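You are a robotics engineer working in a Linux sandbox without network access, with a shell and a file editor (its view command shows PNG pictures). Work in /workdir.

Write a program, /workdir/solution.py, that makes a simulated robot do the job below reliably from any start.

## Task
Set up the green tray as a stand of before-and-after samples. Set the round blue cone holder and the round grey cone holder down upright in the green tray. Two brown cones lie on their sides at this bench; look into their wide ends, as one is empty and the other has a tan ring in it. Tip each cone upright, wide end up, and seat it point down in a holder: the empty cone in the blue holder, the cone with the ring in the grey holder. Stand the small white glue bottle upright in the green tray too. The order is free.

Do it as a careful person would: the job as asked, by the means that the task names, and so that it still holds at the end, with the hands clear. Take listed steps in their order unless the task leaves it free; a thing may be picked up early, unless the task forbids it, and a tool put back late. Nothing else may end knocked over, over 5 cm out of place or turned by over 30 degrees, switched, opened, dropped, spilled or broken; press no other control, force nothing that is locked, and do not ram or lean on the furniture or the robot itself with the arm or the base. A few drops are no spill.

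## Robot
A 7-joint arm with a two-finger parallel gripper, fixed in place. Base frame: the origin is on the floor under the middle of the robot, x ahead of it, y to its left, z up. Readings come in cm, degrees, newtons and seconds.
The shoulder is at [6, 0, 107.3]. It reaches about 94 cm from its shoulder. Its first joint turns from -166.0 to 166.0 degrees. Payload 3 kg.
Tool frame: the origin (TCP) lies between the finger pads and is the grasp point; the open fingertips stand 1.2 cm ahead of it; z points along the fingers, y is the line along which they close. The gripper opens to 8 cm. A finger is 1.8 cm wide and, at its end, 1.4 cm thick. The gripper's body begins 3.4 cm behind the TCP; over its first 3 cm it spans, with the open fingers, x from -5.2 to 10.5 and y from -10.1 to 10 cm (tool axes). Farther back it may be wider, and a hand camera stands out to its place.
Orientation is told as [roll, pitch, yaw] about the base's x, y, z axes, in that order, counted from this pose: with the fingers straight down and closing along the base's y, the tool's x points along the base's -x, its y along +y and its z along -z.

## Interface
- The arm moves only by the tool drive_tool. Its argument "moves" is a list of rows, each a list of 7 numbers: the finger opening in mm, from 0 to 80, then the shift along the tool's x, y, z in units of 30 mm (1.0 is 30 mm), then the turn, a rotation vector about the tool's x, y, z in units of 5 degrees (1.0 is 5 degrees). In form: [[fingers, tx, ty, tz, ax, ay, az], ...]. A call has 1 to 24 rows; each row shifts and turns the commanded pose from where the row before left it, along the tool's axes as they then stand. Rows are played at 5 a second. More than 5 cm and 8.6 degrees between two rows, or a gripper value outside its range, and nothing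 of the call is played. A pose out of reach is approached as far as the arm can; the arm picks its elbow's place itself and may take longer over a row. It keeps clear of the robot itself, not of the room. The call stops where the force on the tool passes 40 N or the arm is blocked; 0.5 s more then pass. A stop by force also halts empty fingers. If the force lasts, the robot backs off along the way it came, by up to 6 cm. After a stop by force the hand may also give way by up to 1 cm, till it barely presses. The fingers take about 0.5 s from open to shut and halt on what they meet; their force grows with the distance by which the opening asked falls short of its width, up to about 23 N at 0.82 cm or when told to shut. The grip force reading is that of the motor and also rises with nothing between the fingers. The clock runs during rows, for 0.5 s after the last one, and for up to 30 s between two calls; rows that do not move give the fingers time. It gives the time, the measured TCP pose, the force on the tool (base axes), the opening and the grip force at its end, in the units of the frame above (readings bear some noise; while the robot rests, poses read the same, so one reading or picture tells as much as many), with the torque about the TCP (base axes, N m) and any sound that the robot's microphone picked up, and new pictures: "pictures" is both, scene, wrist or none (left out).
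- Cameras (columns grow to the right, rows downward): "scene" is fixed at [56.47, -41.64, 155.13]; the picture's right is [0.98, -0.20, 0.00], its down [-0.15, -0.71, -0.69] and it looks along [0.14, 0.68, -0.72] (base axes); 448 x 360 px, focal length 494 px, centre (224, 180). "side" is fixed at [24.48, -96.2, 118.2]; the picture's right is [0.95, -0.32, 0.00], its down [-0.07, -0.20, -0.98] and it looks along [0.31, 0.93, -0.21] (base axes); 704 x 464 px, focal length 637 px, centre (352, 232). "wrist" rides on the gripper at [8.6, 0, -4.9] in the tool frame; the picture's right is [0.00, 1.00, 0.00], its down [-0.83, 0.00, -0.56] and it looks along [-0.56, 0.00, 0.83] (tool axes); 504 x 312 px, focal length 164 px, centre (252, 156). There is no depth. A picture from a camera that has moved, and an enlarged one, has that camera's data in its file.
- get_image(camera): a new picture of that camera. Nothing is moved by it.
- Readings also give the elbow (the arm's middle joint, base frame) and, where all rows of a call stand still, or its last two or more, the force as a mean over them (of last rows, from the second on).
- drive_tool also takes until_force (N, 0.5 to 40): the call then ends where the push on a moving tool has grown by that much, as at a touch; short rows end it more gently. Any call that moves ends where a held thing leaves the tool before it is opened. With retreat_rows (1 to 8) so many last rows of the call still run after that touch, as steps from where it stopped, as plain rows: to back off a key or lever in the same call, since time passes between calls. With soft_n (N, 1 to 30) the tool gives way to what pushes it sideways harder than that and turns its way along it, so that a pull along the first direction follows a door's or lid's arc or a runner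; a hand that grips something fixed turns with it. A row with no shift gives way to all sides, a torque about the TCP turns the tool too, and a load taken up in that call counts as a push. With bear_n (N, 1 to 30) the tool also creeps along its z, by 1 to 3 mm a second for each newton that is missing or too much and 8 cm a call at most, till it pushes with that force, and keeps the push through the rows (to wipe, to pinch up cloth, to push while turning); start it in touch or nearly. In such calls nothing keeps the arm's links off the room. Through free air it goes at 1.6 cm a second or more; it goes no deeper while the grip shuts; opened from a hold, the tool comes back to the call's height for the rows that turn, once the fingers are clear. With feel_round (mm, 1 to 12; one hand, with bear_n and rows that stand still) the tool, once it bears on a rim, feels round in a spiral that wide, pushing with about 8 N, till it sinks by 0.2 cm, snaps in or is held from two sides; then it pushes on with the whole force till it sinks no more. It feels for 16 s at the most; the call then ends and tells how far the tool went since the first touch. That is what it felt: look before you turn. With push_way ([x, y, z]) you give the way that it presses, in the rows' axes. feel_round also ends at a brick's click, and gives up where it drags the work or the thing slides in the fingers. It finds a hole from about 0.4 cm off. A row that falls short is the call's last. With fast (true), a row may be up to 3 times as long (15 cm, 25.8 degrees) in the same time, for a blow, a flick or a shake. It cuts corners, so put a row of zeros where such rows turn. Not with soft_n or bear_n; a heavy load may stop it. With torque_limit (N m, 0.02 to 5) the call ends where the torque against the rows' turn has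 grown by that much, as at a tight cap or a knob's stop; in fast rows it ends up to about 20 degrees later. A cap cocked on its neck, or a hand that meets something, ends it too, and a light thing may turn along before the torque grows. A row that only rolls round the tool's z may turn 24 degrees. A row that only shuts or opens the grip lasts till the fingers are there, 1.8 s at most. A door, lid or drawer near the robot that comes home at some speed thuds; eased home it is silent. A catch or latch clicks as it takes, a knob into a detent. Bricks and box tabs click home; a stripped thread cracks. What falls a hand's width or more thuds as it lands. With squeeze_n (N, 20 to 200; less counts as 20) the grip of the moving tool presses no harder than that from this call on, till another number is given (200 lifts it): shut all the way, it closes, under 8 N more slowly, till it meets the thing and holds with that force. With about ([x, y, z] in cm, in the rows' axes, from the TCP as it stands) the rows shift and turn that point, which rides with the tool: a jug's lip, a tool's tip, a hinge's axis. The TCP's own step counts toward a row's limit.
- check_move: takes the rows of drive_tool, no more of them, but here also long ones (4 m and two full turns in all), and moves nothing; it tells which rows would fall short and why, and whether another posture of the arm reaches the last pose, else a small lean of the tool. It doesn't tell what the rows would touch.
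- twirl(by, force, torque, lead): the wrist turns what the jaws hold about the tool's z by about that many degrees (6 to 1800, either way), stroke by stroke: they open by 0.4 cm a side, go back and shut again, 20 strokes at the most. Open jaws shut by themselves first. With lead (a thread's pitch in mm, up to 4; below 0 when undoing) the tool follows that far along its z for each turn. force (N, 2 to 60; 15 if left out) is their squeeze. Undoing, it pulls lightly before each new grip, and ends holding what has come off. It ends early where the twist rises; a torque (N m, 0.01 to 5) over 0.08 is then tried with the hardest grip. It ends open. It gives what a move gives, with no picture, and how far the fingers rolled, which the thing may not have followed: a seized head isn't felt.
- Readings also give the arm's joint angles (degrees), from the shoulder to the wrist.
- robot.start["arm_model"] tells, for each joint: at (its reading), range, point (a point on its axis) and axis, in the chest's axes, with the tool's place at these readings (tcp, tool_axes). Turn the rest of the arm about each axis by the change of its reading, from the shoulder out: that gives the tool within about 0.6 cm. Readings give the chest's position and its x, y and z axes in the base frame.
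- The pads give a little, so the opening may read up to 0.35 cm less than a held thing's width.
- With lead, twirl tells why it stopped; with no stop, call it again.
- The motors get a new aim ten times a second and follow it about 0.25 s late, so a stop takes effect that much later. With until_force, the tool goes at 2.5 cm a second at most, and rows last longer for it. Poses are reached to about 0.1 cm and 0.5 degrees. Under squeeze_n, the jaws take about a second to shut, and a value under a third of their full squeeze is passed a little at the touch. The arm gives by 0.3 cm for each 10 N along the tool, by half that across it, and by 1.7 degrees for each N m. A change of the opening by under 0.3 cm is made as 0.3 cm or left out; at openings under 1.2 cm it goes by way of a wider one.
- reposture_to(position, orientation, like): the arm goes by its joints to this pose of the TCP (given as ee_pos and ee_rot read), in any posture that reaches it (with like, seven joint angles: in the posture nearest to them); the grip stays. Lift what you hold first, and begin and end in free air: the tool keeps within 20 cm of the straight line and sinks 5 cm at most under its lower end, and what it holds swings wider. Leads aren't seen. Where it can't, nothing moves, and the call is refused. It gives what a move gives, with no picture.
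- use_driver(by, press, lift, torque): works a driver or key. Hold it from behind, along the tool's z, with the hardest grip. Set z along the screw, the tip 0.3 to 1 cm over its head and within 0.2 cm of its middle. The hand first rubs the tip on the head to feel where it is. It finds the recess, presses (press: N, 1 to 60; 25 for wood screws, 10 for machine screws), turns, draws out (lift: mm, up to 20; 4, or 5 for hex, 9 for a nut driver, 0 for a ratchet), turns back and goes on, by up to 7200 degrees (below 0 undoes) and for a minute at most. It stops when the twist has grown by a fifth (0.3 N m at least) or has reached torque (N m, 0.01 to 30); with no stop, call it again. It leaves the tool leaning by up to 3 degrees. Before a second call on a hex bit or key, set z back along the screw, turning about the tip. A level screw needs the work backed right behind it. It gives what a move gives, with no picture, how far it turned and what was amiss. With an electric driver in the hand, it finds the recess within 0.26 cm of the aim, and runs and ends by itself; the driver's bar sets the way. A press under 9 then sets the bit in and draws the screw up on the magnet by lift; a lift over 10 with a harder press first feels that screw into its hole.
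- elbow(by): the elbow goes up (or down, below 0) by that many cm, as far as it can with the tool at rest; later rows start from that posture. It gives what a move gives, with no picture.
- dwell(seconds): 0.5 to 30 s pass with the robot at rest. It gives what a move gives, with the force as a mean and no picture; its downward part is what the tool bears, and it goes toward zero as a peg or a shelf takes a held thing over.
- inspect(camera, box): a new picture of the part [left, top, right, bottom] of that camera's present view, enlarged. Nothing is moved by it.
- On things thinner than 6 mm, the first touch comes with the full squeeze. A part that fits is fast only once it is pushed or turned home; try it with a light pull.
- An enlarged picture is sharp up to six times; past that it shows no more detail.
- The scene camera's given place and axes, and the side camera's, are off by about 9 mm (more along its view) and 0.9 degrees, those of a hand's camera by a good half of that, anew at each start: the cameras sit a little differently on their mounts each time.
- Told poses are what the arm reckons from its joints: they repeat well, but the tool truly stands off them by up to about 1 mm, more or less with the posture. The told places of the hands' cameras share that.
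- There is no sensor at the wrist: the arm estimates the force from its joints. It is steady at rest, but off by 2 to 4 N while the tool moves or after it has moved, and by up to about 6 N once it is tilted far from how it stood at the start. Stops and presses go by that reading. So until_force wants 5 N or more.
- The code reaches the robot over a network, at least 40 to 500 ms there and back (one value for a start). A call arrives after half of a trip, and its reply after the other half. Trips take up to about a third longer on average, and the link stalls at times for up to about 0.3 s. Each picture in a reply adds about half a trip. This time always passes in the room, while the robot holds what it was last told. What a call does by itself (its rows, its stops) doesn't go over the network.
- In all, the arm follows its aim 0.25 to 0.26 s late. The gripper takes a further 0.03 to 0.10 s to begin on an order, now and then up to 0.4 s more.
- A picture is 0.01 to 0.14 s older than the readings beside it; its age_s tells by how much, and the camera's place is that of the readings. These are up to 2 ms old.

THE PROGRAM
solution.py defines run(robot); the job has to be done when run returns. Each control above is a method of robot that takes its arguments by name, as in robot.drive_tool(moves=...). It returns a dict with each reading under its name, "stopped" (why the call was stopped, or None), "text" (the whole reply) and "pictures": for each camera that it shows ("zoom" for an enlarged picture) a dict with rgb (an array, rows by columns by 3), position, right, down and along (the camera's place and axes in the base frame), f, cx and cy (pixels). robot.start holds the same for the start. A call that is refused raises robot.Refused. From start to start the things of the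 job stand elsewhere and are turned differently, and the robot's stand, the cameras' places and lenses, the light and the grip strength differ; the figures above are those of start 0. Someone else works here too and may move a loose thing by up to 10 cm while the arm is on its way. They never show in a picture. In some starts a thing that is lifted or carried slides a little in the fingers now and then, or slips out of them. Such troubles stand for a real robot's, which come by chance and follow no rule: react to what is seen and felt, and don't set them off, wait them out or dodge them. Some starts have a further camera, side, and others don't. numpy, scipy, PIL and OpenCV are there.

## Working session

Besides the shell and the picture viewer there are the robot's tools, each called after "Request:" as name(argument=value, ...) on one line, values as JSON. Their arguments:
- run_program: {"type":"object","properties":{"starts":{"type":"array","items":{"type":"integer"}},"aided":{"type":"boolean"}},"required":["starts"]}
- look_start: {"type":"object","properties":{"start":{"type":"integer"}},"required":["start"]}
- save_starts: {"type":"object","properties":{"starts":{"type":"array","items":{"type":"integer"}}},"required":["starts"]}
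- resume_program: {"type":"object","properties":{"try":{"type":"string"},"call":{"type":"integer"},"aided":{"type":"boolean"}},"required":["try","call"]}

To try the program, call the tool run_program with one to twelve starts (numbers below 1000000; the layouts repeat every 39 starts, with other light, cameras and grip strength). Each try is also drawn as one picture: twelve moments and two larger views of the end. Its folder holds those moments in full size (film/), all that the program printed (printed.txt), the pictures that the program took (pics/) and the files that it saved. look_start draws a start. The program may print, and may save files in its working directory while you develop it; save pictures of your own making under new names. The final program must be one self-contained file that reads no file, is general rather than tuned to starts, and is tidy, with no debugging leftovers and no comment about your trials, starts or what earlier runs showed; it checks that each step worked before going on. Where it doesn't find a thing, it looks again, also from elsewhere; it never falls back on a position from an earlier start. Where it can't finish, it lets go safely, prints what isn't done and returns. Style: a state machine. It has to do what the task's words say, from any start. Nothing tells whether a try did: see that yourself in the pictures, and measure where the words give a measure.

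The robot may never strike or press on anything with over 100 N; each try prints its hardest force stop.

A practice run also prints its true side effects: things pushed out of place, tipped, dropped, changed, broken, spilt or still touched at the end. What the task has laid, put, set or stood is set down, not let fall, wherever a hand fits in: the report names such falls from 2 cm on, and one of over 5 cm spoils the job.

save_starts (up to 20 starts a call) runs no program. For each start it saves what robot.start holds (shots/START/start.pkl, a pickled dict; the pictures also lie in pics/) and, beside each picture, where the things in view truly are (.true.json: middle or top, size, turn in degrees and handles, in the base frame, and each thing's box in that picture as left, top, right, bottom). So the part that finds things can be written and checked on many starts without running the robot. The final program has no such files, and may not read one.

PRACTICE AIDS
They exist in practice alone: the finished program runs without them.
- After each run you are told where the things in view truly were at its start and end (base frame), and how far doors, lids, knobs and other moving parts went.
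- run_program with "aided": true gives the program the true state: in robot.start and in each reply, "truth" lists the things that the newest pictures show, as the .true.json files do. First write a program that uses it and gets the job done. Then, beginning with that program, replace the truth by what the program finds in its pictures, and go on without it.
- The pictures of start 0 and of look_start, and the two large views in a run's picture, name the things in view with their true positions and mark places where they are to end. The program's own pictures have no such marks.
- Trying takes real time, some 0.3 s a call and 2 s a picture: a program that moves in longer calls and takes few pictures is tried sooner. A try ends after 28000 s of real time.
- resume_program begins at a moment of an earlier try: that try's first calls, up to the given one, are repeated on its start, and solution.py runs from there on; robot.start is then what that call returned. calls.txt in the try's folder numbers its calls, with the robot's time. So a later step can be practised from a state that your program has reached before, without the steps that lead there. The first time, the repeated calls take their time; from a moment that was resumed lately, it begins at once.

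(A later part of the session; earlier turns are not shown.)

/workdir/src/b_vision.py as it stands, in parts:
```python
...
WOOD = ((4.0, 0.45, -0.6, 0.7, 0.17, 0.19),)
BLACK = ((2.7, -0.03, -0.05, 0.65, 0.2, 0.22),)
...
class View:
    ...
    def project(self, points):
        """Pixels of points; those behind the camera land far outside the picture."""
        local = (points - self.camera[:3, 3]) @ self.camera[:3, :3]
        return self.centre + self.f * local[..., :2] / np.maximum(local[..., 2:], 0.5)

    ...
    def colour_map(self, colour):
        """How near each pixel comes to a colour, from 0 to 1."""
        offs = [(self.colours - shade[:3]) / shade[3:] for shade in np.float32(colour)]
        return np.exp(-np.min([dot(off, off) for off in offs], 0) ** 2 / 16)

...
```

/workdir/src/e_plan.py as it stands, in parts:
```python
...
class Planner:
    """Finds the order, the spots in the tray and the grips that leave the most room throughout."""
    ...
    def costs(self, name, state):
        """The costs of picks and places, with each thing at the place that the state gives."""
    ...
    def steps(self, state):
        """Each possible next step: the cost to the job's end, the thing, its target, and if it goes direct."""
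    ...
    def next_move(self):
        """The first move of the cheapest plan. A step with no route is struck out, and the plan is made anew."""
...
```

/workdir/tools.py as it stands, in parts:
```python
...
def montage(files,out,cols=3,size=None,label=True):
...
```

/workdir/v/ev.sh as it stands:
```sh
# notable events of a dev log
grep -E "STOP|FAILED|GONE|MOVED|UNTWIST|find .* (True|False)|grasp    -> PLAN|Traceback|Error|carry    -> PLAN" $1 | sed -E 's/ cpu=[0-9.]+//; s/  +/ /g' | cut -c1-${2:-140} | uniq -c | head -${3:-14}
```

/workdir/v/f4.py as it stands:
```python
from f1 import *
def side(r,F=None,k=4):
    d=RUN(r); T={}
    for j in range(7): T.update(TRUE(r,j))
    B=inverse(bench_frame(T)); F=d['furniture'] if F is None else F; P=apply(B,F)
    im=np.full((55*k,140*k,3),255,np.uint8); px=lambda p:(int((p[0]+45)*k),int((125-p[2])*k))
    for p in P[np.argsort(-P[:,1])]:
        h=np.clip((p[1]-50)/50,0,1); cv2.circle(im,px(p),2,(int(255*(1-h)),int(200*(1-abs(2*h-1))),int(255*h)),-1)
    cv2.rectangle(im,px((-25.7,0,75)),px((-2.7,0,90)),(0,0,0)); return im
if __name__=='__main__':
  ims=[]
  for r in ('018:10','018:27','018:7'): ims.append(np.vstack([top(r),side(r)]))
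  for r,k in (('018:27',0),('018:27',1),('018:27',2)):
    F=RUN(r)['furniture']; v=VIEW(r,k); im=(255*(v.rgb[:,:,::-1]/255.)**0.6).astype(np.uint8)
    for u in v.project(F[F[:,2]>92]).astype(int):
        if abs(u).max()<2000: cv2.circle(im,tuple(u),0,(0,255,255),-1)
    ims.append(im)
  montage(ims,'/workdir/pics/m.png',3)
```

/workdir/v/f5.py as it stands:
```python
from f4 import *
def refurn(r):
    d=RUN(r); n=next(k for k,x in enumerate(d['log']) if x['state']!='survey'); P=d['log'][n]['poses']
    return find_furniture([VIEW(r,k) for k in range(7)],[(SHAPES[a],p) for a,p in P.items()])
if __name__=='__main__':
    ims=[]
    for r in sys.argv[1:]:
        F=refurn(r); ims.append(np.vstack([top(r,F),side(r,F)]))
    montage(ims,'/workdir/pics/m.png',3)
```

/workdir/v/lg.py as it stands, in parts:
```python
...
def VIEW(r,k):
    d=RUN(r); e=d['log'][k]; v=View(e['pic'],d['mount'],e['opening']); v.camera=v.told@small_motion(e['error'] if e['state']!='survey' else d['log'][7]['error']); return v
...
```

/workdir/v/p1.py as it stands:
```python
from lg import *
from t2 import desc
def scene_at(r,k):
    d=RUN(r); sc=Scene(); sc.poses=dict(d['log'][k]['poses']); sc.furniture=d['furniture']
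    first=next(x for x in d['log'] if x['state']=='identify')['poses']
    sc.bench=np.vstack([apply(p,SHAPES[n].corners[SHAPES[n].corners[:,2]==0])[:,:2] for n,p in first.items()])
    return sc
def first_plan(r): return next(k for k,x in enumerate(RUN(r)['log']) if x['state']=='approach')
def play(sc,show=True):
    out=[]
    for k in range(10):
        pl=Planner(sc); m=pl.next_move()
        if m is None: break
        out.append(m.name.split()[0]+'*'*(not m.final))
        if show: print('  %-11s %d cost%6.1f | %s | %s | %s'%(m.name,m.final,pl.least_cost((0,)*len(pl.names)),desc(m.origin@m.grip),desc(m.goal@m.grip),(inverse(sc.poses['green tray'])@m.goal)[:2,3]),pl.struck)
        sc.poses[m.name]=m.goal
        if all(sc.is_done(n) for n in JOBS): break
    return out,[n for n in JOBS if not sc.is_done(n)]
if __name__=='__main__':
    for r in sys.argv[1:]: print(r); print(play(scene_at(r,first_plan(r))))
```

Request:
run_program(starts=[119,120,122,125,128,129,130,131,132,134,135,154], aided=true)

```text
start 119: the program ran to its end; ended at 312 s after 174 calls; force stops 0; side effects: none; picture: runs/021_start119/film.png
truly, at the start (base frame, cm): cone holder middle [37.1, 75.2, 77.6], turned 98.0 degrees; green packing tray top [13.0, 66.0, 75.4], turned 0.0 degrees; cone holder middle [33.0, 56.0, 77.6], turned 0.0 degrees; brown cone middle [45.2, 54.6, 76.8], turned 75.0 degrees; blue cone holder top [37.1, 75.2, 75.5], turned 98.0 degrees; finished cone middle [7.6, 58.7, 77.2], turned 175.0 degrees; grey cone holder top [33.0, 56.0, 75.5], turned 0.0 degrees; glue bottle middle [48.7, 64.5, 80.4], turned -42.0 degrees; green packing tray middle [13.0, 66.0, 77.5], turned 0.0 degrees
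truly, at the end (base frame, cm): cone holder middle [13.0, 74.5, 78.0], turned 92.0 degrees; green packing tray top [13.0, 66.0, 75.4], turned 0.0 degrees; cone holder middle [18.7, 57.9, 78.0], turned 136.0 degrees; brown cone middle [13.0, 74.5, 80.8], turned 152.0 degrees; blue cone holder top [13.0, 74.5, 75.9], turned 92.0 degrees; finished cone middle [18.7, 57.9, 80.8], turned -104.0 degrees; grey cone holder top [18.7, 57.9, 75.9], turned 136.0 degrees; glue bottle middle [7.2, 65.9, 80.8], turned -7.0 degrees; green packing tray middle [13.0, 66.0, 77.5], turned 0.0 degrees; black backpack middle [-14.2, 74.6, 82.5], turned 0.0 degrees; tied cable coil middle [4.0, 91.5, 75.8], turned -60.0 degrees; marker pen middle [-2.5, 104.2, 115.4], turned -4.0 degrees; orange box middle [10.0, 105.7, 117.0], turned 6.0 degrees; blue label box middle [19.5, 106.5, 115.9], turned 6.0 degrees; marker pen middle [32.5, 103.8, 115.4], turned 3.0 degrees
The glue bottle slipped out of the fingers.
The glue bottle slipped out of the fingers.
The stand of samples is set up.

start 120: the program ran to its end; ended at 261 s after 141 calls; force stops 0; side effects: none; picture: runs/021_start120/film.png
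truly, at the start (base frame, cm): cone holder middle [83.9, 21.8, 77.6], turned -107.0 degrees; green packing tray top [55.9, 37.5, 75.4], turned -45.0 degrees; cone holder middle [61.4, 16.5, 77.6], turned -32.0 degrees; brown cone middle [70.6, 6.6, 76.8], turned 30.0 degrees; blue cone holder top [83.9, 21.8, 75.5], turned -107.0 degrees; finished cone middle [46.9, 36.1, 77.2], turned 130.0 degrees; grey cone holder top [61.4, 16.5, 75.5], turned -32.0 degrees; glue bottle middle [93.5, 11.5, 80.4], turned 81.0 degrees; green packing tray middle [55.9, 37.5, 77.5], turned -45.0 degrees; backpack strap middle [26.4, 42.3, 67.6]; black backpack middle [42.7, 62.8, 82.5], turned -45.0 degrees
truly, at the end (base frame, cm): cone holder middle [61.6, 43.3, 78.0], turned -86.0 degrees; green packing tray top [55.9, 37.5, 75.4], turned -45.0 degrees; cone holder middle [54.1, 27.7, 78.0], turned -90.0 degrees; brown cone middle [61.6, 43.3, 80.8], turned 94.0 degrees; blue cone holder top [61.6, 43.3, 75.9], turned -86.0 degrees; finished cone middle [54.1, 27.7, 80.8], turned -150.0 degrees; grey cone holder top [54.1, 27.7, 75.9], turned -90.0 degrees; glue bottle middle [59.8, 33.5, 80.8], turned -17.0 degrees; green packing tray middle [55.9, 37.5, 77.5], turned -45.0 degrees; black backpack middle [42.7, 62.8, 82.5], turned -45.0 degrees; tied cable coil middle [67.5, 61.9, 75.8], turned -105.0 degrees; orange box middle [81.8, 67.7, 117.0], turned -39.0 degrees; marker pen middle [71.9, 75.4, 115.4], turned -49.0 degrees; blue label box middle [89.1, 61.5, 115.9], turned -39.0 degrees; marker pen middle [96.4, 50.4, 115.4], turned -42.0 degrees
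truly, parts that move: drill feed lever turns from 0 (shut) to 75 (open) degrees: -0 at the start, -0 to -0 on the way, -0 at the end
The blue holder slipped out of the fingers.
The stand of samples is set up.

start 122: the program ran to its end; ended at 259 s after 129 calls; force stops 0; side effects: none; picture: runs/021_start122/film.png
truly, at the start (base frame, cm): cone holder middle [92.8, 22.0, 77.6], turned 95.0 degrees; green packing tray top [59.2, 41.6, 75.4], turned -46.0 degrees; cone holder middle [67.2, 23.1, 77.6], turned -46.0 degrees; brown cone middle [77.7, 13.7, 76.8], turned 30.0 degrees; blue cone holder top [92.8, 22.0, 75.5], turned 95.0 degrees; finished cone middle [50.2, 40.4, 77.2], turned 129.0 degrees; grey cone holder top [67.2, 23.1, 75.5], turned -46.0 degrees; glue bottle middle [90.2, 4.5, 80.4], turned 27.0 degrees; green packing tray middle [59.2, 41.6, 77.5], turned -46.0 degrees
truly, at the end (base frame, cm): cone holder middle [49.2, 39.8, 78.0], turned -78.0 degrees; green packing tray top [59.3, 41.6, 75.4], turned -46.0 degrees; cone holder middle [68.9, 43.1, 78.0], turned -86.0 degrees; brown cone middle [49.2, 39.8, 80.8], turned 102.0 degrees; blue cone holder top [49.2, 39.8, 75.9], turned -78.0 degrees; finished cone middle [68.9, 43.1, 80.8], turned 95.0 degrees; glue bottle middle [59.3, 41.8, 80.8], turned 65.0 degrees; green packing tray middle [59.3, 41.6, 77.5], turned -46.0 degrees; black backpack middle [49.8, 69.9, 82.5], turned -45.0 degrees; tied cable coil middle [74.6, 69.0, 75.8], turned -105.0 degrees; marker pen middle [79.0, 82.6, 115.4], turned -49.0 degrees
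truly, parts that move: drill feed lever turns from 0 (shut) to 75 (open) degrees: -0 at the start, -0 to -0 on the way, -0 at the end
The stand of samples is set up.

start 125: the program ran to its end; ended at 391 s after 169 calls; force stops 0; side effects: none; picture: runs/021_start125/film.png
truly, at the start (base frame, cm): cone holder middle [96.2, 13.6, 77.6], turned -27.0 degrees; green packing tray top [55.8, 37.5, 75.4], turned -45.0 degrees; cone holder middle [62.9, 16.3, 77.6], turned -45.0 degrees; brown cone middle [70.6, 6.7, 76.8], turned 30.0 degrees; blue cone holder top [96.2, 13.6, 75.5], turned -27.0 degrees; finished cone middle [46.9, 36.2, 77.2], turned 130.0 degrees; grey cone holder top [62.9, 16.3, 75.5], turned -45.0 degrees; glue bottle middle [87.0, -0.8, 80.4], turned 148.0 degrees
truly, at the end (base frame, cm): cone holder middle [61.7, 43.4, 78.0], turned -23.0 degrees; green packing tray top [55.8, 37.5, 75.4], turned -45.0 degrees; cone holder middle [54.1, 27.6, 78.0], turned -90.0 degrees; brown cone middle [61.7, 43.4, 80.8], turned 97.0 degrees; blue cone holder top [61.7, 43.4, 75.9], turned -23.0 degrees; finished cone middle [54.1, 27.6, 80.8], turned -150.0 degrees; grey cone holder top [54.1, 27.6, 75.9], turned -90.0 degrees; glue bottle middle [51.8, 41.5, 80.8], turned -21.0 degrees; green packing tray middle [55.8, 37.5, 77.5], turned -45.0 degrees; black backpack middle [42.7, 62.8, 82.5], turned -45.0 degrees; tied cable coil middle [67.5, 61.9, 75.8], turned -105.0 degrees; marker pen middle [71.9, 75.5, 115.4], turned -49.0 degrees; marker pen middle [96.4, 50.5, 115.4], turned -42.0 degrees
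truly, parts that move: drill feed lever turns from 0 (shut) to 75 (open) degrees: -0 at the start, -0 to -0 on the way, -0 at the end
The grey holder slipped out of the fingers.
The stand of samples is set up.

start 128: the program ran to its end; ended at 247 s after 136 calls; force stops 0; side effects: none; picture: runs/021_start128/film.png
truly, at the start (base frame, cm): cone holder middle [33.1, 72.8, 77.6], turned 132.0 degrees; green packing tray top [13.0, 66.0, 75.4], turned 0.0 degrees; cone holder middle [32.1, 59.8, 77.6], turned -1.0 degrees; brown cone middle [45.2, 54.6, 76.8], turned 75.0 degrees; blue cone holder top [33.1, 72.8, 75.5], turned 132.0 degrees; finished cone middle [7.6, 58.7, 77.2], turned 175.0 degrees; grey cone holder top [32.1, 59.8, 75.5], turned -1.0 degrees; glue bottle middle [56.3, 74.7, 80.4], turned -147.0 degrees
truly, at the end (base frame, cm): cone holder middle [13.2, 57.8, 78.0], turned -154.0 degrees; green packing tray top [13.0, 66.0, 75.4], turned 0.0 degrees; cone holder middle [13.1, 74.2, 78.0], turned 23.0 degrees; brown cone middle [13.2, 57.8, 80.8], turned 146.0 degrees; blue cone holder top [13.2, 57.8, 75.9], turned -154.0 degrees; finished cone middle [13.1, 74.2, 80.8], turned 143.0 degrees; grey cone holder top [13.1, 74.2, 75.9], turned 23.0 degrees; glue bottle middle [18.8, 66.0, 80.8], turned -133.0 degrees; green packing tray middle [13.0, 66.0, 77.5], turned 0.0 degrees; black backpack middle [-14.2, 74.6, 82.5], turned 0.0 degrees; tied cable coil middle [4.0, 91.5, 75.8], turned -60.0 degrees; orange box middle [10.0, 105.7, 117.0], turned 6.0 degrees; blue label box middle [19.5, 106.5, 115.9], turned 6.0 degrees; marker pen middle [32.5, 103.8, 115.4], turned 3.0 degrees
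truly, parts that move: drill feed lever turns from 0 (shut) to 75 (open) degrees: -0 at the start, -0 to -0 on the way, -0 at the end
The stand of samples is set up.

start 129: the program ran to its end; ended at 277 s after 136 calls; force stops 0; side effects: none; picture: runs/021_start129/film.png
truly, at the start (base frame, cm): cone holder middle [53.6, 69.7, 77.6], turned -74.0 degrees; green packing tray top [13.0, 66.0, 75.4], turned 0.0 degrees; cone holder middle [33.0, 56.0, 77.6], turned 0.0 degrees; brown cone middle [45.2, 54.6, 76.8], turned 75.0 degrees; blue cone holder top [53.6, 69.7, 75.5], turned -74.0 degrees; finished cone middle [7.6, 58.7, 77.2], turned 175.0 degrees; grey cone holder top [33.0, 56.0, 75.5], turned 0.0 degrees; glue bottle middle [58.2, 52.8, 80.4], turned 15.0 degrees; green packing tray middle [13.0, 66.0, 77.5], turned 0.0 degrees
truly, at the end (base frame, cm): cone holder middle [12.9, 74.4, 78.0], turned -33.0 degrees; green packing tray top [13.0, 66.0, 75.4], turned 0.0 degrees; cone holder middle [18.7, 57.8, 78.0], turned 139.0 degrees; brown cone middle [12.9, 74.4, 80.8], turned 147.0 degrees; blue cone holder top [12.9, 74.4, 75.9], turned -33.0 degrees; finished cone middle [18.7, 57.8, 80.8], turned -101.0 degrees; grey cone holder top [18.7, 57.8, 75.9], turned 139.0 degrees; glue bottle middle [7.4, 66.1, 80.8], turned 143.0 degrees; green packing tray middle [13.0, 66.0, 77.5], turned 0.0 degrees; black backpack middle [-14.2, 74.6, 82.5], turned 0.0 degrees; tied cable coil middle [4.0, 91.5, 75.8], turned -60.0 degrees; marker pen middle [-2.5, 104.2, 115.4], turned -4.0 degrees; orange box middle [10.0, 105.7, 117.0], turned 6.0 degrees; blue label box middle [19.5, 106.5, 115.9], turned 6.0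 degrees; drill feed lever middle [-35.3, 68.7, 111.5], turned to -0.0 degrees (shut 0.0, open 75.0); marker pen middle [32.5, 103.8, 115.4], turned 3.0 degrees
truly, parts that move: drill feed lever turns from 0 (shut) to 75 (open) degrees: -0 at the start, -0 to -0 on the way, -0 at the end
The stand of samples is set up.

start 130: the program ran to its end; ended at 240 s after 130 calls; force stops 0; side effects: none; picture: runs/021_start130/film.png
truly, at the start (base frame, cm): cone holder middle [49.7, 76.0, 77.6], turned 81.0 degrees; green packing tray top [13.0, 66.0, 75.4], turned 0.0 degrees; cone holder middle [35.9, 71.1, 77.6], turned 86.0 degrees; brown cone middle [45.2, 54.6, 76.8], turned 75.0 degrees; blue cone holder top [49.7, 76.0, 75.5], turned 81.0 degrees; finished cone middle [7.6, 58.7, 77.2], turned 175.0 degrees; grey cone holder top [35.9, 71.1, 75.5], turned 86.0 degrees; glue bottle middle [57.3, 61.1, 80.4], turned 120.0 degrees
truly, at the end (base frame, cm): cone holder middle [12.9, 57.5, 78.0], turned -94.0 degrees; green packing tray top [13.0, 66.0, 75.4], turned 0.0 degrees; cone holder middle [7.3, 74.1, 78.0], turned 151.0 degrees; brown cone middle [45.2, 54.6, 76.8], turned 75.0 degrees; blue cone holder top [12.9, 57.5, 75.9], turned -94.0 degrees; finished cone middle [7.3, 74.1, 80.8], turned -149.0 degrees; grey cone holder top [7.3, 74.1, 75.9], turned 151.0 degrees; glue bottle middle [18.7, 65.9, 80.8], turned 169.0 degrees; green packing tray middle [13.0, 66.0, 77.5], turned 0.0 degrees; black backpack middle [-14.2, 74.6, 82.5], turned 0.0 degrees; tied cable coil middle [4.0, 91.5, 75.8], turned -60.0 degrees; orange box middle [10.0, 105.7, 117.0], turned 6.0 degrees; marker pen middle [-2.5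, 104.2, 115.4], turned -4.0 degrees; blue label box middle [19.5, 106.5, 115.9], turned 6.0 degrees; marker pen middle [32.5, 103.8, 115.4], turned 3.0 degrees
The glue bottle slipped out of the fingers.
Not in place: empty cone

start 131: the program ran to its end; ended at 237 s after 130 calls; force stops 0; side effects: none; picture: runs/021_start131/film.png
truly, at the start (base frame, cm): cone holder middle [34.2, 85.3, 77.6], turned 76.0 degrees; green packing tray top [13.8, 62.8, 75.4], turned 0.0 degrees; cone holder middle [47.1, 75.1, 77.6], turned 123.0 degrees; brown cone middle [45.2, 54.6, 76.8], turned 75.0 degrees; blue cone holder top [34.2, 85.3, 75.5], turned 76.0 degrees; finished cone middle [8.4, 55.5, 77.2], turned 175.0 degrees; grey cone holder top [47.1, 75.1, 75.5], turned 123.0 degrees; glue bottle middle [57.2, 52.2, 80.4], turned 48.0 degrees
truly, at the end (base frame, cm): cone holder middle [13.8, 62.9, 78.0], turned 81.0 degrees; green packing tray top [13.8, 62.8, 75.4], turned 0.0 degrees; cone holder middle [8.0, 71.2, 78.0], turned -151.0 degrees; brown cone middle [13.8, 62.9, 80.8], turned 141.0 degrees; blue cone holder top [13.8, 62.9, 75.9], turned 81.0 degrees; finished cone middle [8.0, 71.2, 80.8], turned -151.0 degrees; grey cone holder top [8.0, 71.2, 75.9], turned -151.0 degrees; glue bottle middle [8.2, 54.5, 80.8], turned 102.0 degrees; green packing tray middle [13.8, 62.8, 77.5], turned 0.0 degrees; black backpack middle [-14.2, 74.6, 82.5], turned 0.0 degrees; tied cable coil middle [4.0, 91.5, 75.8], turned -60.0 degrees
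The stand of samples is set up.

start 132: the program ran to its end; ended at 258 s after 145 calls; force stops 0; side effects: none; picture: runs/021_start132/film.png
truly, at the start (base frame, cm): cone holder middle [96.1, 12.8, 77.6], turned -104.0 degrees; green packing tray top [55.8, 37.5, 75.4], turned -45.0 degrees; cone holder middle [62.9, 16.3, 77.6], turned -45.0 degrees; brown cone middle [70.6, 6.7, 76.8], turned 30.0 degrees; blue cone holder top [96.1, 12.8, 75.5], turned -104.0 degrees; finished cone middle [46.9, 36.2, 77.2], turned 130.0 degrees; grey cone holder top [62.9, 16.3, 75.5], turned -45.0 degrees; glue bottle middle [84.8, -1.5, 80.4], turned 53.0 degrees
truly, at the end (base frame, cm): cone holder middle [61.4, 43.3, 78.0], turned -147.0 degrees; green packing tray top [55.8, 37.5, 75.4], turned -45.0 degrees; cone holder middle [54.1, 27.8, 78.0], turned -88.0 degrees; brown cone middle [61.4, 43.3, 80.8], turned 33.0 degrees; blue cone holder top [61.4, 43.3, 75.9], turned -147.0 degrees; finished cone middle [54.2, 27.8, 80.8], turned -148.0 degrees; glue bottle middle [52.0, 40.9, 80.8], turned 171.0 degrees; green packing tray middle [55.8, 37.5, 77.5], turned -45.0 degrees; black backpack middle [42.7, 62.8, 82.5], turned -45.0 degrees; tied cable coil middle [67.5, 61.9, 75.8], turned -105.0 degrees; orange box middle [81.8, 67.7, 117.0], turned -39.0 degrees; marker pen middle [71.9, 75.5, 115.4], turned -49.0 degrees; blue label box middle [89.1, 61.6, 115.9], turned -39.0 degrees; marker pen middle [96.4, 50.5, 115.4], turned -42.0 degrees
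truly, parts that move: drill feed lever turns from 0 (shut) to 75 (open) degrees: -0 at the start, -0 to -0 on the way, -0 at the end
The stand of samples is set up.

start 134: the program ran to its end; ended at 247 s after 135 calls; force stops 0; side effects: none; picture: runs/021_start134/film.png
truly, at the start (base frame, cm): cone holder middle [58.9, 62.7, 77.6], turned 19.0 degrees; green packing tray top [13.0, 66.0, 75.4], turned 0.0 degrees; cone holder middle [33.0, 56.0, 77.6], turned 0.0 degrees; brown cone middle [45.2, 54.6, 76.8], turned 75.0 degrees; blue cone holder top [58.9, 62.7, 75.5], turned 19.0 degrees; finished cone middle [7.6, 58.7, 77.2], turned 175.0 degrees; grey cone holder top [33.0, 56.0, 75.5], turned 0.0 degrees; glue bottle middle [51.3, 74.1, 80.4], turned -21.0 degrees
truly, at the end (base frame, cm): cone holder middle [12.8, 74.3, 78.0], turned 82.0 degrees; green packing tray top [13.0, 66.0, 75.4], turned 0.0 degrees; cone holder middle [18.6, 57.8, 78.0], turned 139.0 degrees; brown cone middle [12.8, 74.3, 80.8], turned 142.0 degrees; blue cone holder top [12.8, 74.3, 75.9], turned 82.0 degrees; finished cone middle [18.6, 57.8, 80.8], turned -101.0 degrees; glue bottle middle [7.2, 66.1, 80.8], turned 100.0 degrees; green packing tray middle [13.0, 66.0, 77.5], turned 0.0 degrees; black backpack middle [-14.2, 74.6, 82.5], turned 0.0 degrees; tied cable coil middle [4.0, 91.5, 75.8], turned -60.0 degrees; orange box middle [10.0, 105.7, 117.0], turned 6.0 degrees; marker pen middle [-2.5, 104.2, 115.4], turned -4.0 degrees; blue label box middle [19.5, 106.5, 115.9], turned 6.0 degrees; marker pen middle [32.5, 103.8, 115.4], turned 3.0 degrees
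truly, parts that move: drill feed lever turns from 0 (shut) to 75 (open) degrees: -0 at the start, -0 to -0 on the way, -0 at the end
The stand of samples is set up.

start 135: the program ran to its end; ended at 281 s after 150 calls; force stops 0; side effects: none; picture: runs/021_start135/film.png
truly, at the start (base frame, cm): cone holder middle [34.1, 85.8, 77.6], turned -15.0 degrees; green packing tray top [13.0, 66.0, 75.4], turned 0.0 degrees; cone holder middle [33.0, 56.0, 77.6], turned 0.0 degrees; brown cone middle [45.2, 54.6, 76.8], turned 75.0 degrees; blue cone holder top [34.1, 85.8, 75.5], turned -15.0 degrees; finished cone middle [7.6, 58.7, 77.2], turned 175.0 degrees; grey cone holder top [33.0, 56.0, 75.5], turned 0.0 degrees; glue bottle middle [55.8, 58.2, 80.4], turned -5.0 degrees
truly, at the end (base frame, cm): cone holder middle [12.9, 74.2, 78.0], turned 24.0 degrees; green packing tray top [13.0, 66.0, 75.4], turned 0.0 degrees; cone holder middle [18.8, 58.1, 78.0], turned 136.0 degrees; brown cone middle [12.9, 74.2, 80.8], turned 144.0 degrees; blue cone holder top [12.9, 74.2, 75.9], turned 24.0 degrees; finished cone middle [18.8, 58.1, 80.8], turned -104.0 degrees; glue bottle middle [7.3, 66.0, 80.8], turned -170.0 degrees; green packing tray middle [13.0, 66.0, 77.5], turned 0.0 degrees; black backpack middle [-14.2, 74.6, 82.5], turned 0.0 degrees; tied cable coil middle [4.0, 91.5, 75.8], turned -60.0 degrees; marker pen middle [-2.5, 104.2, 115.4], turned -4.0 degrees; orange box middle [10.0, 105.7, 117.0], turned 6.0 degrees; blue label box middle [19.5, 106.5, 115.9], turned 6.0 degrees; drill feed lever middle [-35.3, 68.7, 111.5], turned to -0.0 degrees (shut 0.0, open 75.0); marker pen middle [32.5, 103.8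, 115.4], turned 3.0 degrees
truly, parts that move: drill feed lever turns from 0 (shut) to 75 (open) degrees: -0 at the start, -0 to -0 on the way, -0 at the end
The stand of samples is set up.

start 154: the program ran to its end; ended at 275 s after 127 calls; force stops 0; side effects: none; picture: runs/021_start154/film.png
truly, at the start (base frame, cm): cone holder middle [38.3, 74.7, 77.6], turned -46.0 degrees; green packing tray top [13.0, 66.0, 75.4], turned 0.0 degrees; cone holder middle [33.0, 56.0, 77.6], turned 0.0 degrees; brown cone middle [45.2, 54.6, 76.8], turned 75.0 degrees; blue cone holder top [38.3, 74.7, 75.5], turned -46.0 degrees; finished cone middle [7.6, 58.7, 77.2], turned 175.0 degrees; grey cone holder top [33.0, 56.0, 75.5], turned 0.0 degrees; glue bottle middle [60.7, 71.1, 80.4], turned -140.0 degrees
truly, at the end (base frame, cm): cone holder middle [13.0, 57.8, 78.0], turned -36.0 degrees; green packing tray top [13.0, 66.0, 75.4], turned 0.0 degrees; cone holder middle [12.9, 74.1, 78.0], turned 84.0 degrees; brown cone middle [13.0, 57.8, 80.8], turned 144.0 degrees; blue cone holder top [13.0, 57.8, 75.9], turned -36.0 degrees; finished cone middle [12.9, 74.1, 80.8], turned 144.0 degrees; grey cone holder top [12.9, 74.1, 75.9], turned 84.0 degrees; glue bottle middle [18.6, 66.0, 80.8], turned -114.0 degrees; green packing tray middle [13.0, 66.0, 77.5], turned 0.0 degrees; black backpack middle [-14.2, 74.6, 82.5], turned 0.0 degrees; tied cable coil middle [4.0, 91.5, 75.8], turned -60.0 degrees; orange box middle [10.0, 105.7, 117.0], turned 6.0 degrees; blue label box middle [19.5, 106.5, 115.9], turned 6.0 degrees; marker pen middle [32.5, 103.8, 115.4], turned 3.0 degrees
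truly, parts that move: drill feed lever turns from 0 (shut) to 75 (open) degrees: -0 at the start, -0 to -0 on the way, -0 at the end
The stand of samples is set up.
```

```bash
cd /workdir; for s in 119 120 122 125 128 129 131 132 134 135 154; do echo "== $s"; bash v/ev.sh runs/021_start$s/dev.txt 110 8 | grep -v "find .* True"; done; cat runs/021_start130/dev.txt | cut -c1-170 | grep -v -E "touch|approach -> GRASP|grasp    -> CARRY|carry    -> CARRY"
```

```text
== 119
      1  STOP stopped in row 9: the held thing left the tool; the commanded pose is now the measured one [-0.4, 0.0, 0
      1  travel FAILED r66.0 a89 z84.4 tilt26 to97 from r73.9 a66 z89.5 tilt26 to80
      1 carry -> PLAN t=188 pic=27 op 8.01 q [ 59 42 2 79 29 60 -101]
      1  STOP stopped in row 4: the held thing left the tool; the commanded pose is now the measured one [0.1, 0.4, -0
      1  travel FAILED r66.0 a89 z84.4 tilt26 to97 from r74.9 a63 z89.5 tilt26 to94
      1 carry -> PLAN t=225 pic=32 op 8.01 q [ 52 49 8 67 21 70 -108]
== 120
      1  STOP stopped in row 5: the held thing left the tool; the commanded pose is now the measured one [1.7, -1.1, -
      1  travel FAILED r70.5 a38 z80.6 tilt12 to4 from r80.1 a17 z88.2 tilt12 to3
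      1 carry -> PLAN t=186 pic=27 op 8.00 q [ 38 55 -34 67 33 56 -16]
== 122
      1  UNTWIST [35. 16. 4. 98. -1. 67. 0.]
== 125
      1  STOP stopped in row 4: the held thing left the tool; the commanded pose is now the measured one [0.5, 0.3, 1.
      1  travel FAILED r55.5 a30 z80.6 tilt0 to61 from r58.5 a19 z85.8 tilt0 to-45
      1 carry -> PLAN t=112 pic=12 op 8.02 q [ 8 17 11 119 -5 45 -105]
      1  UNTWIST [ 41. 7. -4. 110. 1. 63. -0.]
== 128
      1  find grey holder False 
      1  track grey holder GONE grey err [-8.05 -1.94 0. ] yaw -5 tilt 0/0
      1 grasp -> PLAN t=83 pic=11 op 8.01
== 129
== 131
      1  travel FAILED r63.4 a83 z81.2 tilt44 to106 from r89.5 a72 z80.3 tilt44 to-10
      1  travel FAILED r63.1 a83 z81.2 tilt44 to46 from r89.5 a72 z80.3 tilt44 to-10
      1  travel FAILED r63.4 a83 z81.2 tilt44 to106 from r63.0 a83 z81.2 tilt44 to-14
== 132
      1  find blue holder False 
      1  find second cone False 
      1  travel FAILED r68.8 a-5 z86.3 tilt51 to110 from r70.4 a38 z90.1 tilt0 to176
== 134
== 135
      1  find blue holder False 
      1  find second cone False 
      1  find grey holder False 
      1  find glue bottle False 
== 154
survey   -> IDENTIFY t=23 cpu=44.3 pic=7 [-0.05  0.23 -0.59 -0.93 -0.24 -0.33] 2946
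      green tray [12.97 65.87 77.5 ] green err [-0.03 -0.13  0.  ] yaw 0 tilt 0/None
      blue holder [49.76 75.89 77.6 ] blue  err [ 0.06 -0.11  0.  ] yaw 2 tilt 0/0
      first cone [ 7.62 58.54 77.15] 
      second cone [45.21 54.52 76.75] 
      grey holder [35.94 70.96 77.6 ] grey  err [ 0.04 -0.14  0.  ] yaw -2 tilt 0/0
      glue bottle [57.44 60.96 80.4 ] glue  err [ 0.14 -0.14  0.  ] yaw 3 tilt 0/0
      ring first cone 0.027584076
      ring second cone -1.3415263
identify -> PLAN     t=70 cpu=2.5 pic=9 [-0.07  0.33 -0.55 -0.78 -0.26 -0.31] 2946
      green tray [13.   65.89 77.5 ] green err [ 0.   -0.11  0.  ] yaw 0 tilt 0/None
      blue holder [49.81 75.86 77.6 ] blue  err [ 0.11 -0.14  0.  ] yaw 3 tilt 0/0
      grey holder [35.98 70.98 77.6 ] grey  err [ 0.08 -0.12  0.  ] yaw -2 tilt 0/0
      glue bottle [57.45 60.95 80.4 ] glue  err [ 0.15 -0.15  0.  ] yaw 2 tilt 0/0
      ring cone [ 7.63 58.57 77.15] ring  err [ 0.03 -0.13 -0.05] yaw -0 tilt 71/71
      empty cone [45.25 54.53 76.75] empty err [ 0.05 -0.07 -0.05] yaw -0 tilt 71/71
plan     -> APPROACH t=70 cpu=5.1 pic=9 grey holder final=1 | r77.0 a67 z78.7 tilt0 to2 | r74.1 a89 z79.1 tilt0 to45
      slid 0.09 0.0
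carry    -> PLACE    t=98 cpu=0.4 pic=13 grey  err [ 0.1  -0.05  0.07] yaw -2 tilt 0/1 op 5.82 q [ 81  54  12  76 -12  51 -40]
place    -> PLAN     t=103 cpu=0.3 pic=14 grey  err [ 0.04 -0.03  0.  ] yaw -2 tilt 0/0 op 8.01 q [ 79  46  14  76 -12  59 -40]
plan     -> APPROACH t=103 cpu=2.8 pic=14 ring cone final=1 | r63.0 a88 z79.8 tilt34 to136 | r73.5 a88 z85.8 tilt48 to61
carry    -> PLACE    t=125 cpu=0.3 pic=18 ring  err [ 0.03 -0.1  -0.16] yaw -0 tilt 0/1 op 6.99 q [ 47  47  43  95  29  36 -98]
place    -> PLAN     t=132 cpu=0.2 pic=19 ring  err [ 0.26 -0.21 -0.05] yaw -1 tilt 0/1 op 7.98 q [  38   43   44  100   30   41 -103]
plan     -> APPROACH t=132 cpu=2.6 pic=19 blue holder final=1 | r87.4 a60 z79.1 tilt34 to24 | r58.3 a83 z79.5 tilt34 to-180
carry    -> PLACE    t=159 cpu=0.3 pic=23 blue  err [0.07 0.11 0.07] yaw -3 tilt 0/0 op 5.20 q [  59   52   32   85  -24   85 -168]
place    -> PLAN     t=164 cpu=0.2 pic=24 blue  err [ 0.01 -0.03  0.  ] yaw -3 tilt 0/0 op 7.98 q [  66   58   31   60  -23  102 -172]
plan     -> APPROACH t=164 cpu=1.3 pic=24 glue bottle final=1 | r79.7 a50 z82.5 tilt26 to-78 | r67.0 a79 z82.9 tilt26 to-75
      slid 1.59 1.3
      STOP stopped in row 14: the held thing left the tool; the commanded pose is now the measured one [-0.5, 0.3, 0.0]
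      travel FAILED r67.2 a79 z85.8 tilt27 to-73 from r72.3 a67 z90.9 tilt27 to-75
carry    -> PLAN     t=187 cpu=0.7 pic=27  op 8.01 q [ 70  38   3  87 -35  56 -79]
plan     -> SEARCH   t=187 cpu=0.0 pic=27 glue bottle final=1 | r79.8 a50 z83.9 tilt27 to-78 | r67.2 a79 z84.3 tilt27 to-73
      find glue bottle True glue  err [-0.02 -0.11  0.  ] yaw 2 tilt 0/0
search   -> PLAN     t=196 cpu=5.4 pic=29 [-0.07  0.33 -0.55 -0.78 -0.26 -0.31] 2946
      green tray [13.   65.89 77.5 ] green err [ 0.   -0.11  0.  ] yaw 0 tilt 0/0
      blue holder [12.91 57.47 78.  ] blue  err [ 0.01 -0.03  0.  ] yaw -3 tilt 0/0
      grey holder [ 7.49 73.96 78.  ] grey  err [ 0.19 -0.14  0.  ] yaw 0 tilt 0/0
      ring cone [ 7.56 73.89 80.75] ring  err [ 0.26 -0.21 -0.05] yaw -1 tilt 0/1
      empty cone [45.25 54.53 76.75] empty err [ 0.05 -0.07 -0.05] yaw -0 tilt 71/71
      glue bottle [38.48 66.09 80.4 ] glue  err [-0.02 -0.11  0.  ] yaw 2 tilt 0/0
plan     -> APPROACH t=196 cpu=1.3 pic=29 glue bottle final=1 | r73.6 a64 z82.5 tilt26 to-86 | r67.0 a79 z82.9 tilt26 to-75
carry    -> PLACE    t=226 cpu=0.4 pic=33 glue  err [-0.05 -0.03 -0.03] yaw -0 tilt 0/0 op 1.43 q [ 78  38   6 101 -44  45 -71]
place    -> PLAN     t=231 cpu=0.3 pic=34 glue  err [ 0.03 -0.06  0.  ] yaw 1 tilt 0/0 op 8.01 q [ 79  28  11 103 -40  53 -72]
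plan     -> REVIEW   t=231 cpu=0.0 pic=34 
      track empty cone HIDDEN empty err [ 0.05 -0.07 -0.05] yaw -0 tilt 71/71
review   -> PLAN     t=240 cpu=0.9 pic=36 [-0.07  0.33 -0.55 -0.78 -0.26 -0.31] 2946
      green tray [13.03 65.9  77.5 ] green err [ 0.03 -0.1   0.  ] yaw -0 tilt 0/0
      blue holder [12.96 57.36 78.  ] blue  err [ 0.06 -0.14  0.  ] yaw 4 tilt 0/0
      grey holder [ 7.49 73.96 78.  ] grey  err [ 0.19 -0.14  0.  ] yaw 0 tilt 0/0
      ring cone [ 7.4  73.95 80.72] ring  err [ 0.1  -0.15 -0.08] yaw -1 tilt 0/0
      empty cone [45.25 54.53 76.75] empty err [ 0.05 -0.07 -0.05] yaw -0 tilt 71/71
      glue bottle [18.78 65.8  80.8 ] glue  err [ 0.08 -0.1   0.  ] yaw -17 tilt 0/0
plan     -> LEAVE    t=240 cpu=0.0 pic=36 
leave    -> None     t=240 cpu=0.0 pic=36 
```

```bash
cd /workdir/v; export OMP_NUM_THREADS=1 OPENBLAS_NUM_THREADS=1; cat > p5.py <<'E'
from p1 import *
r=sys.argv[1]
for k in map(int,sys.argv[2:]):
    sc=scene_at(r,k); pl=Planner(sc); st=(0,)*len(pl.names)
    print(k,[(round(float(c),1),n,t,d) for c,n,t,d in sorted(pl.steps(st))[:5]])
    for n in pl.open:
        p,q=pl.costs(n,st); print('  ',n,'picks',p.min(),'places',q.min((1,2)))
    m=pl.next_move(); print('  ->',m and m.name,pl.struck)
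E
python p5.py 021:130 19 24 29 34
```

```text
19 [(105.0, 'blue holder', 5, True), (105.0, 'glue bottle', 5, True), (105.5, 'glue bottle', 0, True), (105.5, 'blue holder', 1, True), (105.8, 'glue bottle', 8, True)]
   blue holder picks 0.9008423774940516 places [1.39 0.04 1.49  inf 1.57 0.02  inf  inf 1.43]
   empty cone picks inf places [0.22 0.3  0.06 0.04  inf 0.5  0.03  inf  inf 0.27]
   glue bottle picks 2.1367302325278605 places [0.49 0.28 0.21  inf 0.03 0.03  inf 1.34 0.26]
  -> blue holder set()
24 [(103.2, 'glue bottle', 1, True), (103.4, 'glue bottle', 4, True), (103.4, 'glue bottle', 0, True), (105.4, 'glue bottle', 7, True), (106.4, 'glue bottle', 1, False)]
   empty cone picks inf places [0.05]
   glue bottle picks 2.1367302325278605 places [0.49 0.28  inf  inf 0.38  inf  inf 2.41  inf]
  -> glue bottle set()
29 [(102.7, 'glue bottle', 1, True), (102.8, 'glue bottle', 4, True), (103.2, 'glue bottle', 0, True), (104.8, 'glue bottle', 7, True), (105.3, 'glue bottle', 1, False)]
   empty cone picks inf places [0.05]
   glue bottle picks 1.0158258856082498 places [0.49 0.28  inf  inf 0.38  inf  inf 2.41  inf]
  -> glue bottle set()
34 []
   empty cone picks inf places [0.05]
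  -> None set()
```

```bash
cd /workdir/v; export OMP_NUM_THREADS=1 OPENBLAS_NUM_THREADS=1; cat > f6.py <<'E'
from f5 import *
r=sys.argv[1]; ims=[np.vstack([top(r),side(r)])]; F=RUN(r)['furniture']
for k in (1,2,3,4,5,6):
    v=VIEW(r,k); im=(255*(v.rgb[:,:,::-1]/255.)**0.7).astype(np.uint8)
    if k in (4,6): continue
    ims.append(im.copy()); im=im.copy()
    im[...,2]=np.maximum(im[...,2]//2,255*v.colour_map(WOOD)); im[...,0]=np.maximum(im[...,0]//2,255*v.colour_map(BLACK)); im[...,1]//=2
    for u in v.project(F[F[:,2]<76]).astype(int):
        if abs(u).max()<2000: cv2.circle(im,tuple(u),0,(0,255,255),-1)
    ims.append(im)
montage(ims,'/workdir/pics/m.png',3)
E
python f6.py 021:130
```

```text
(no output)
```

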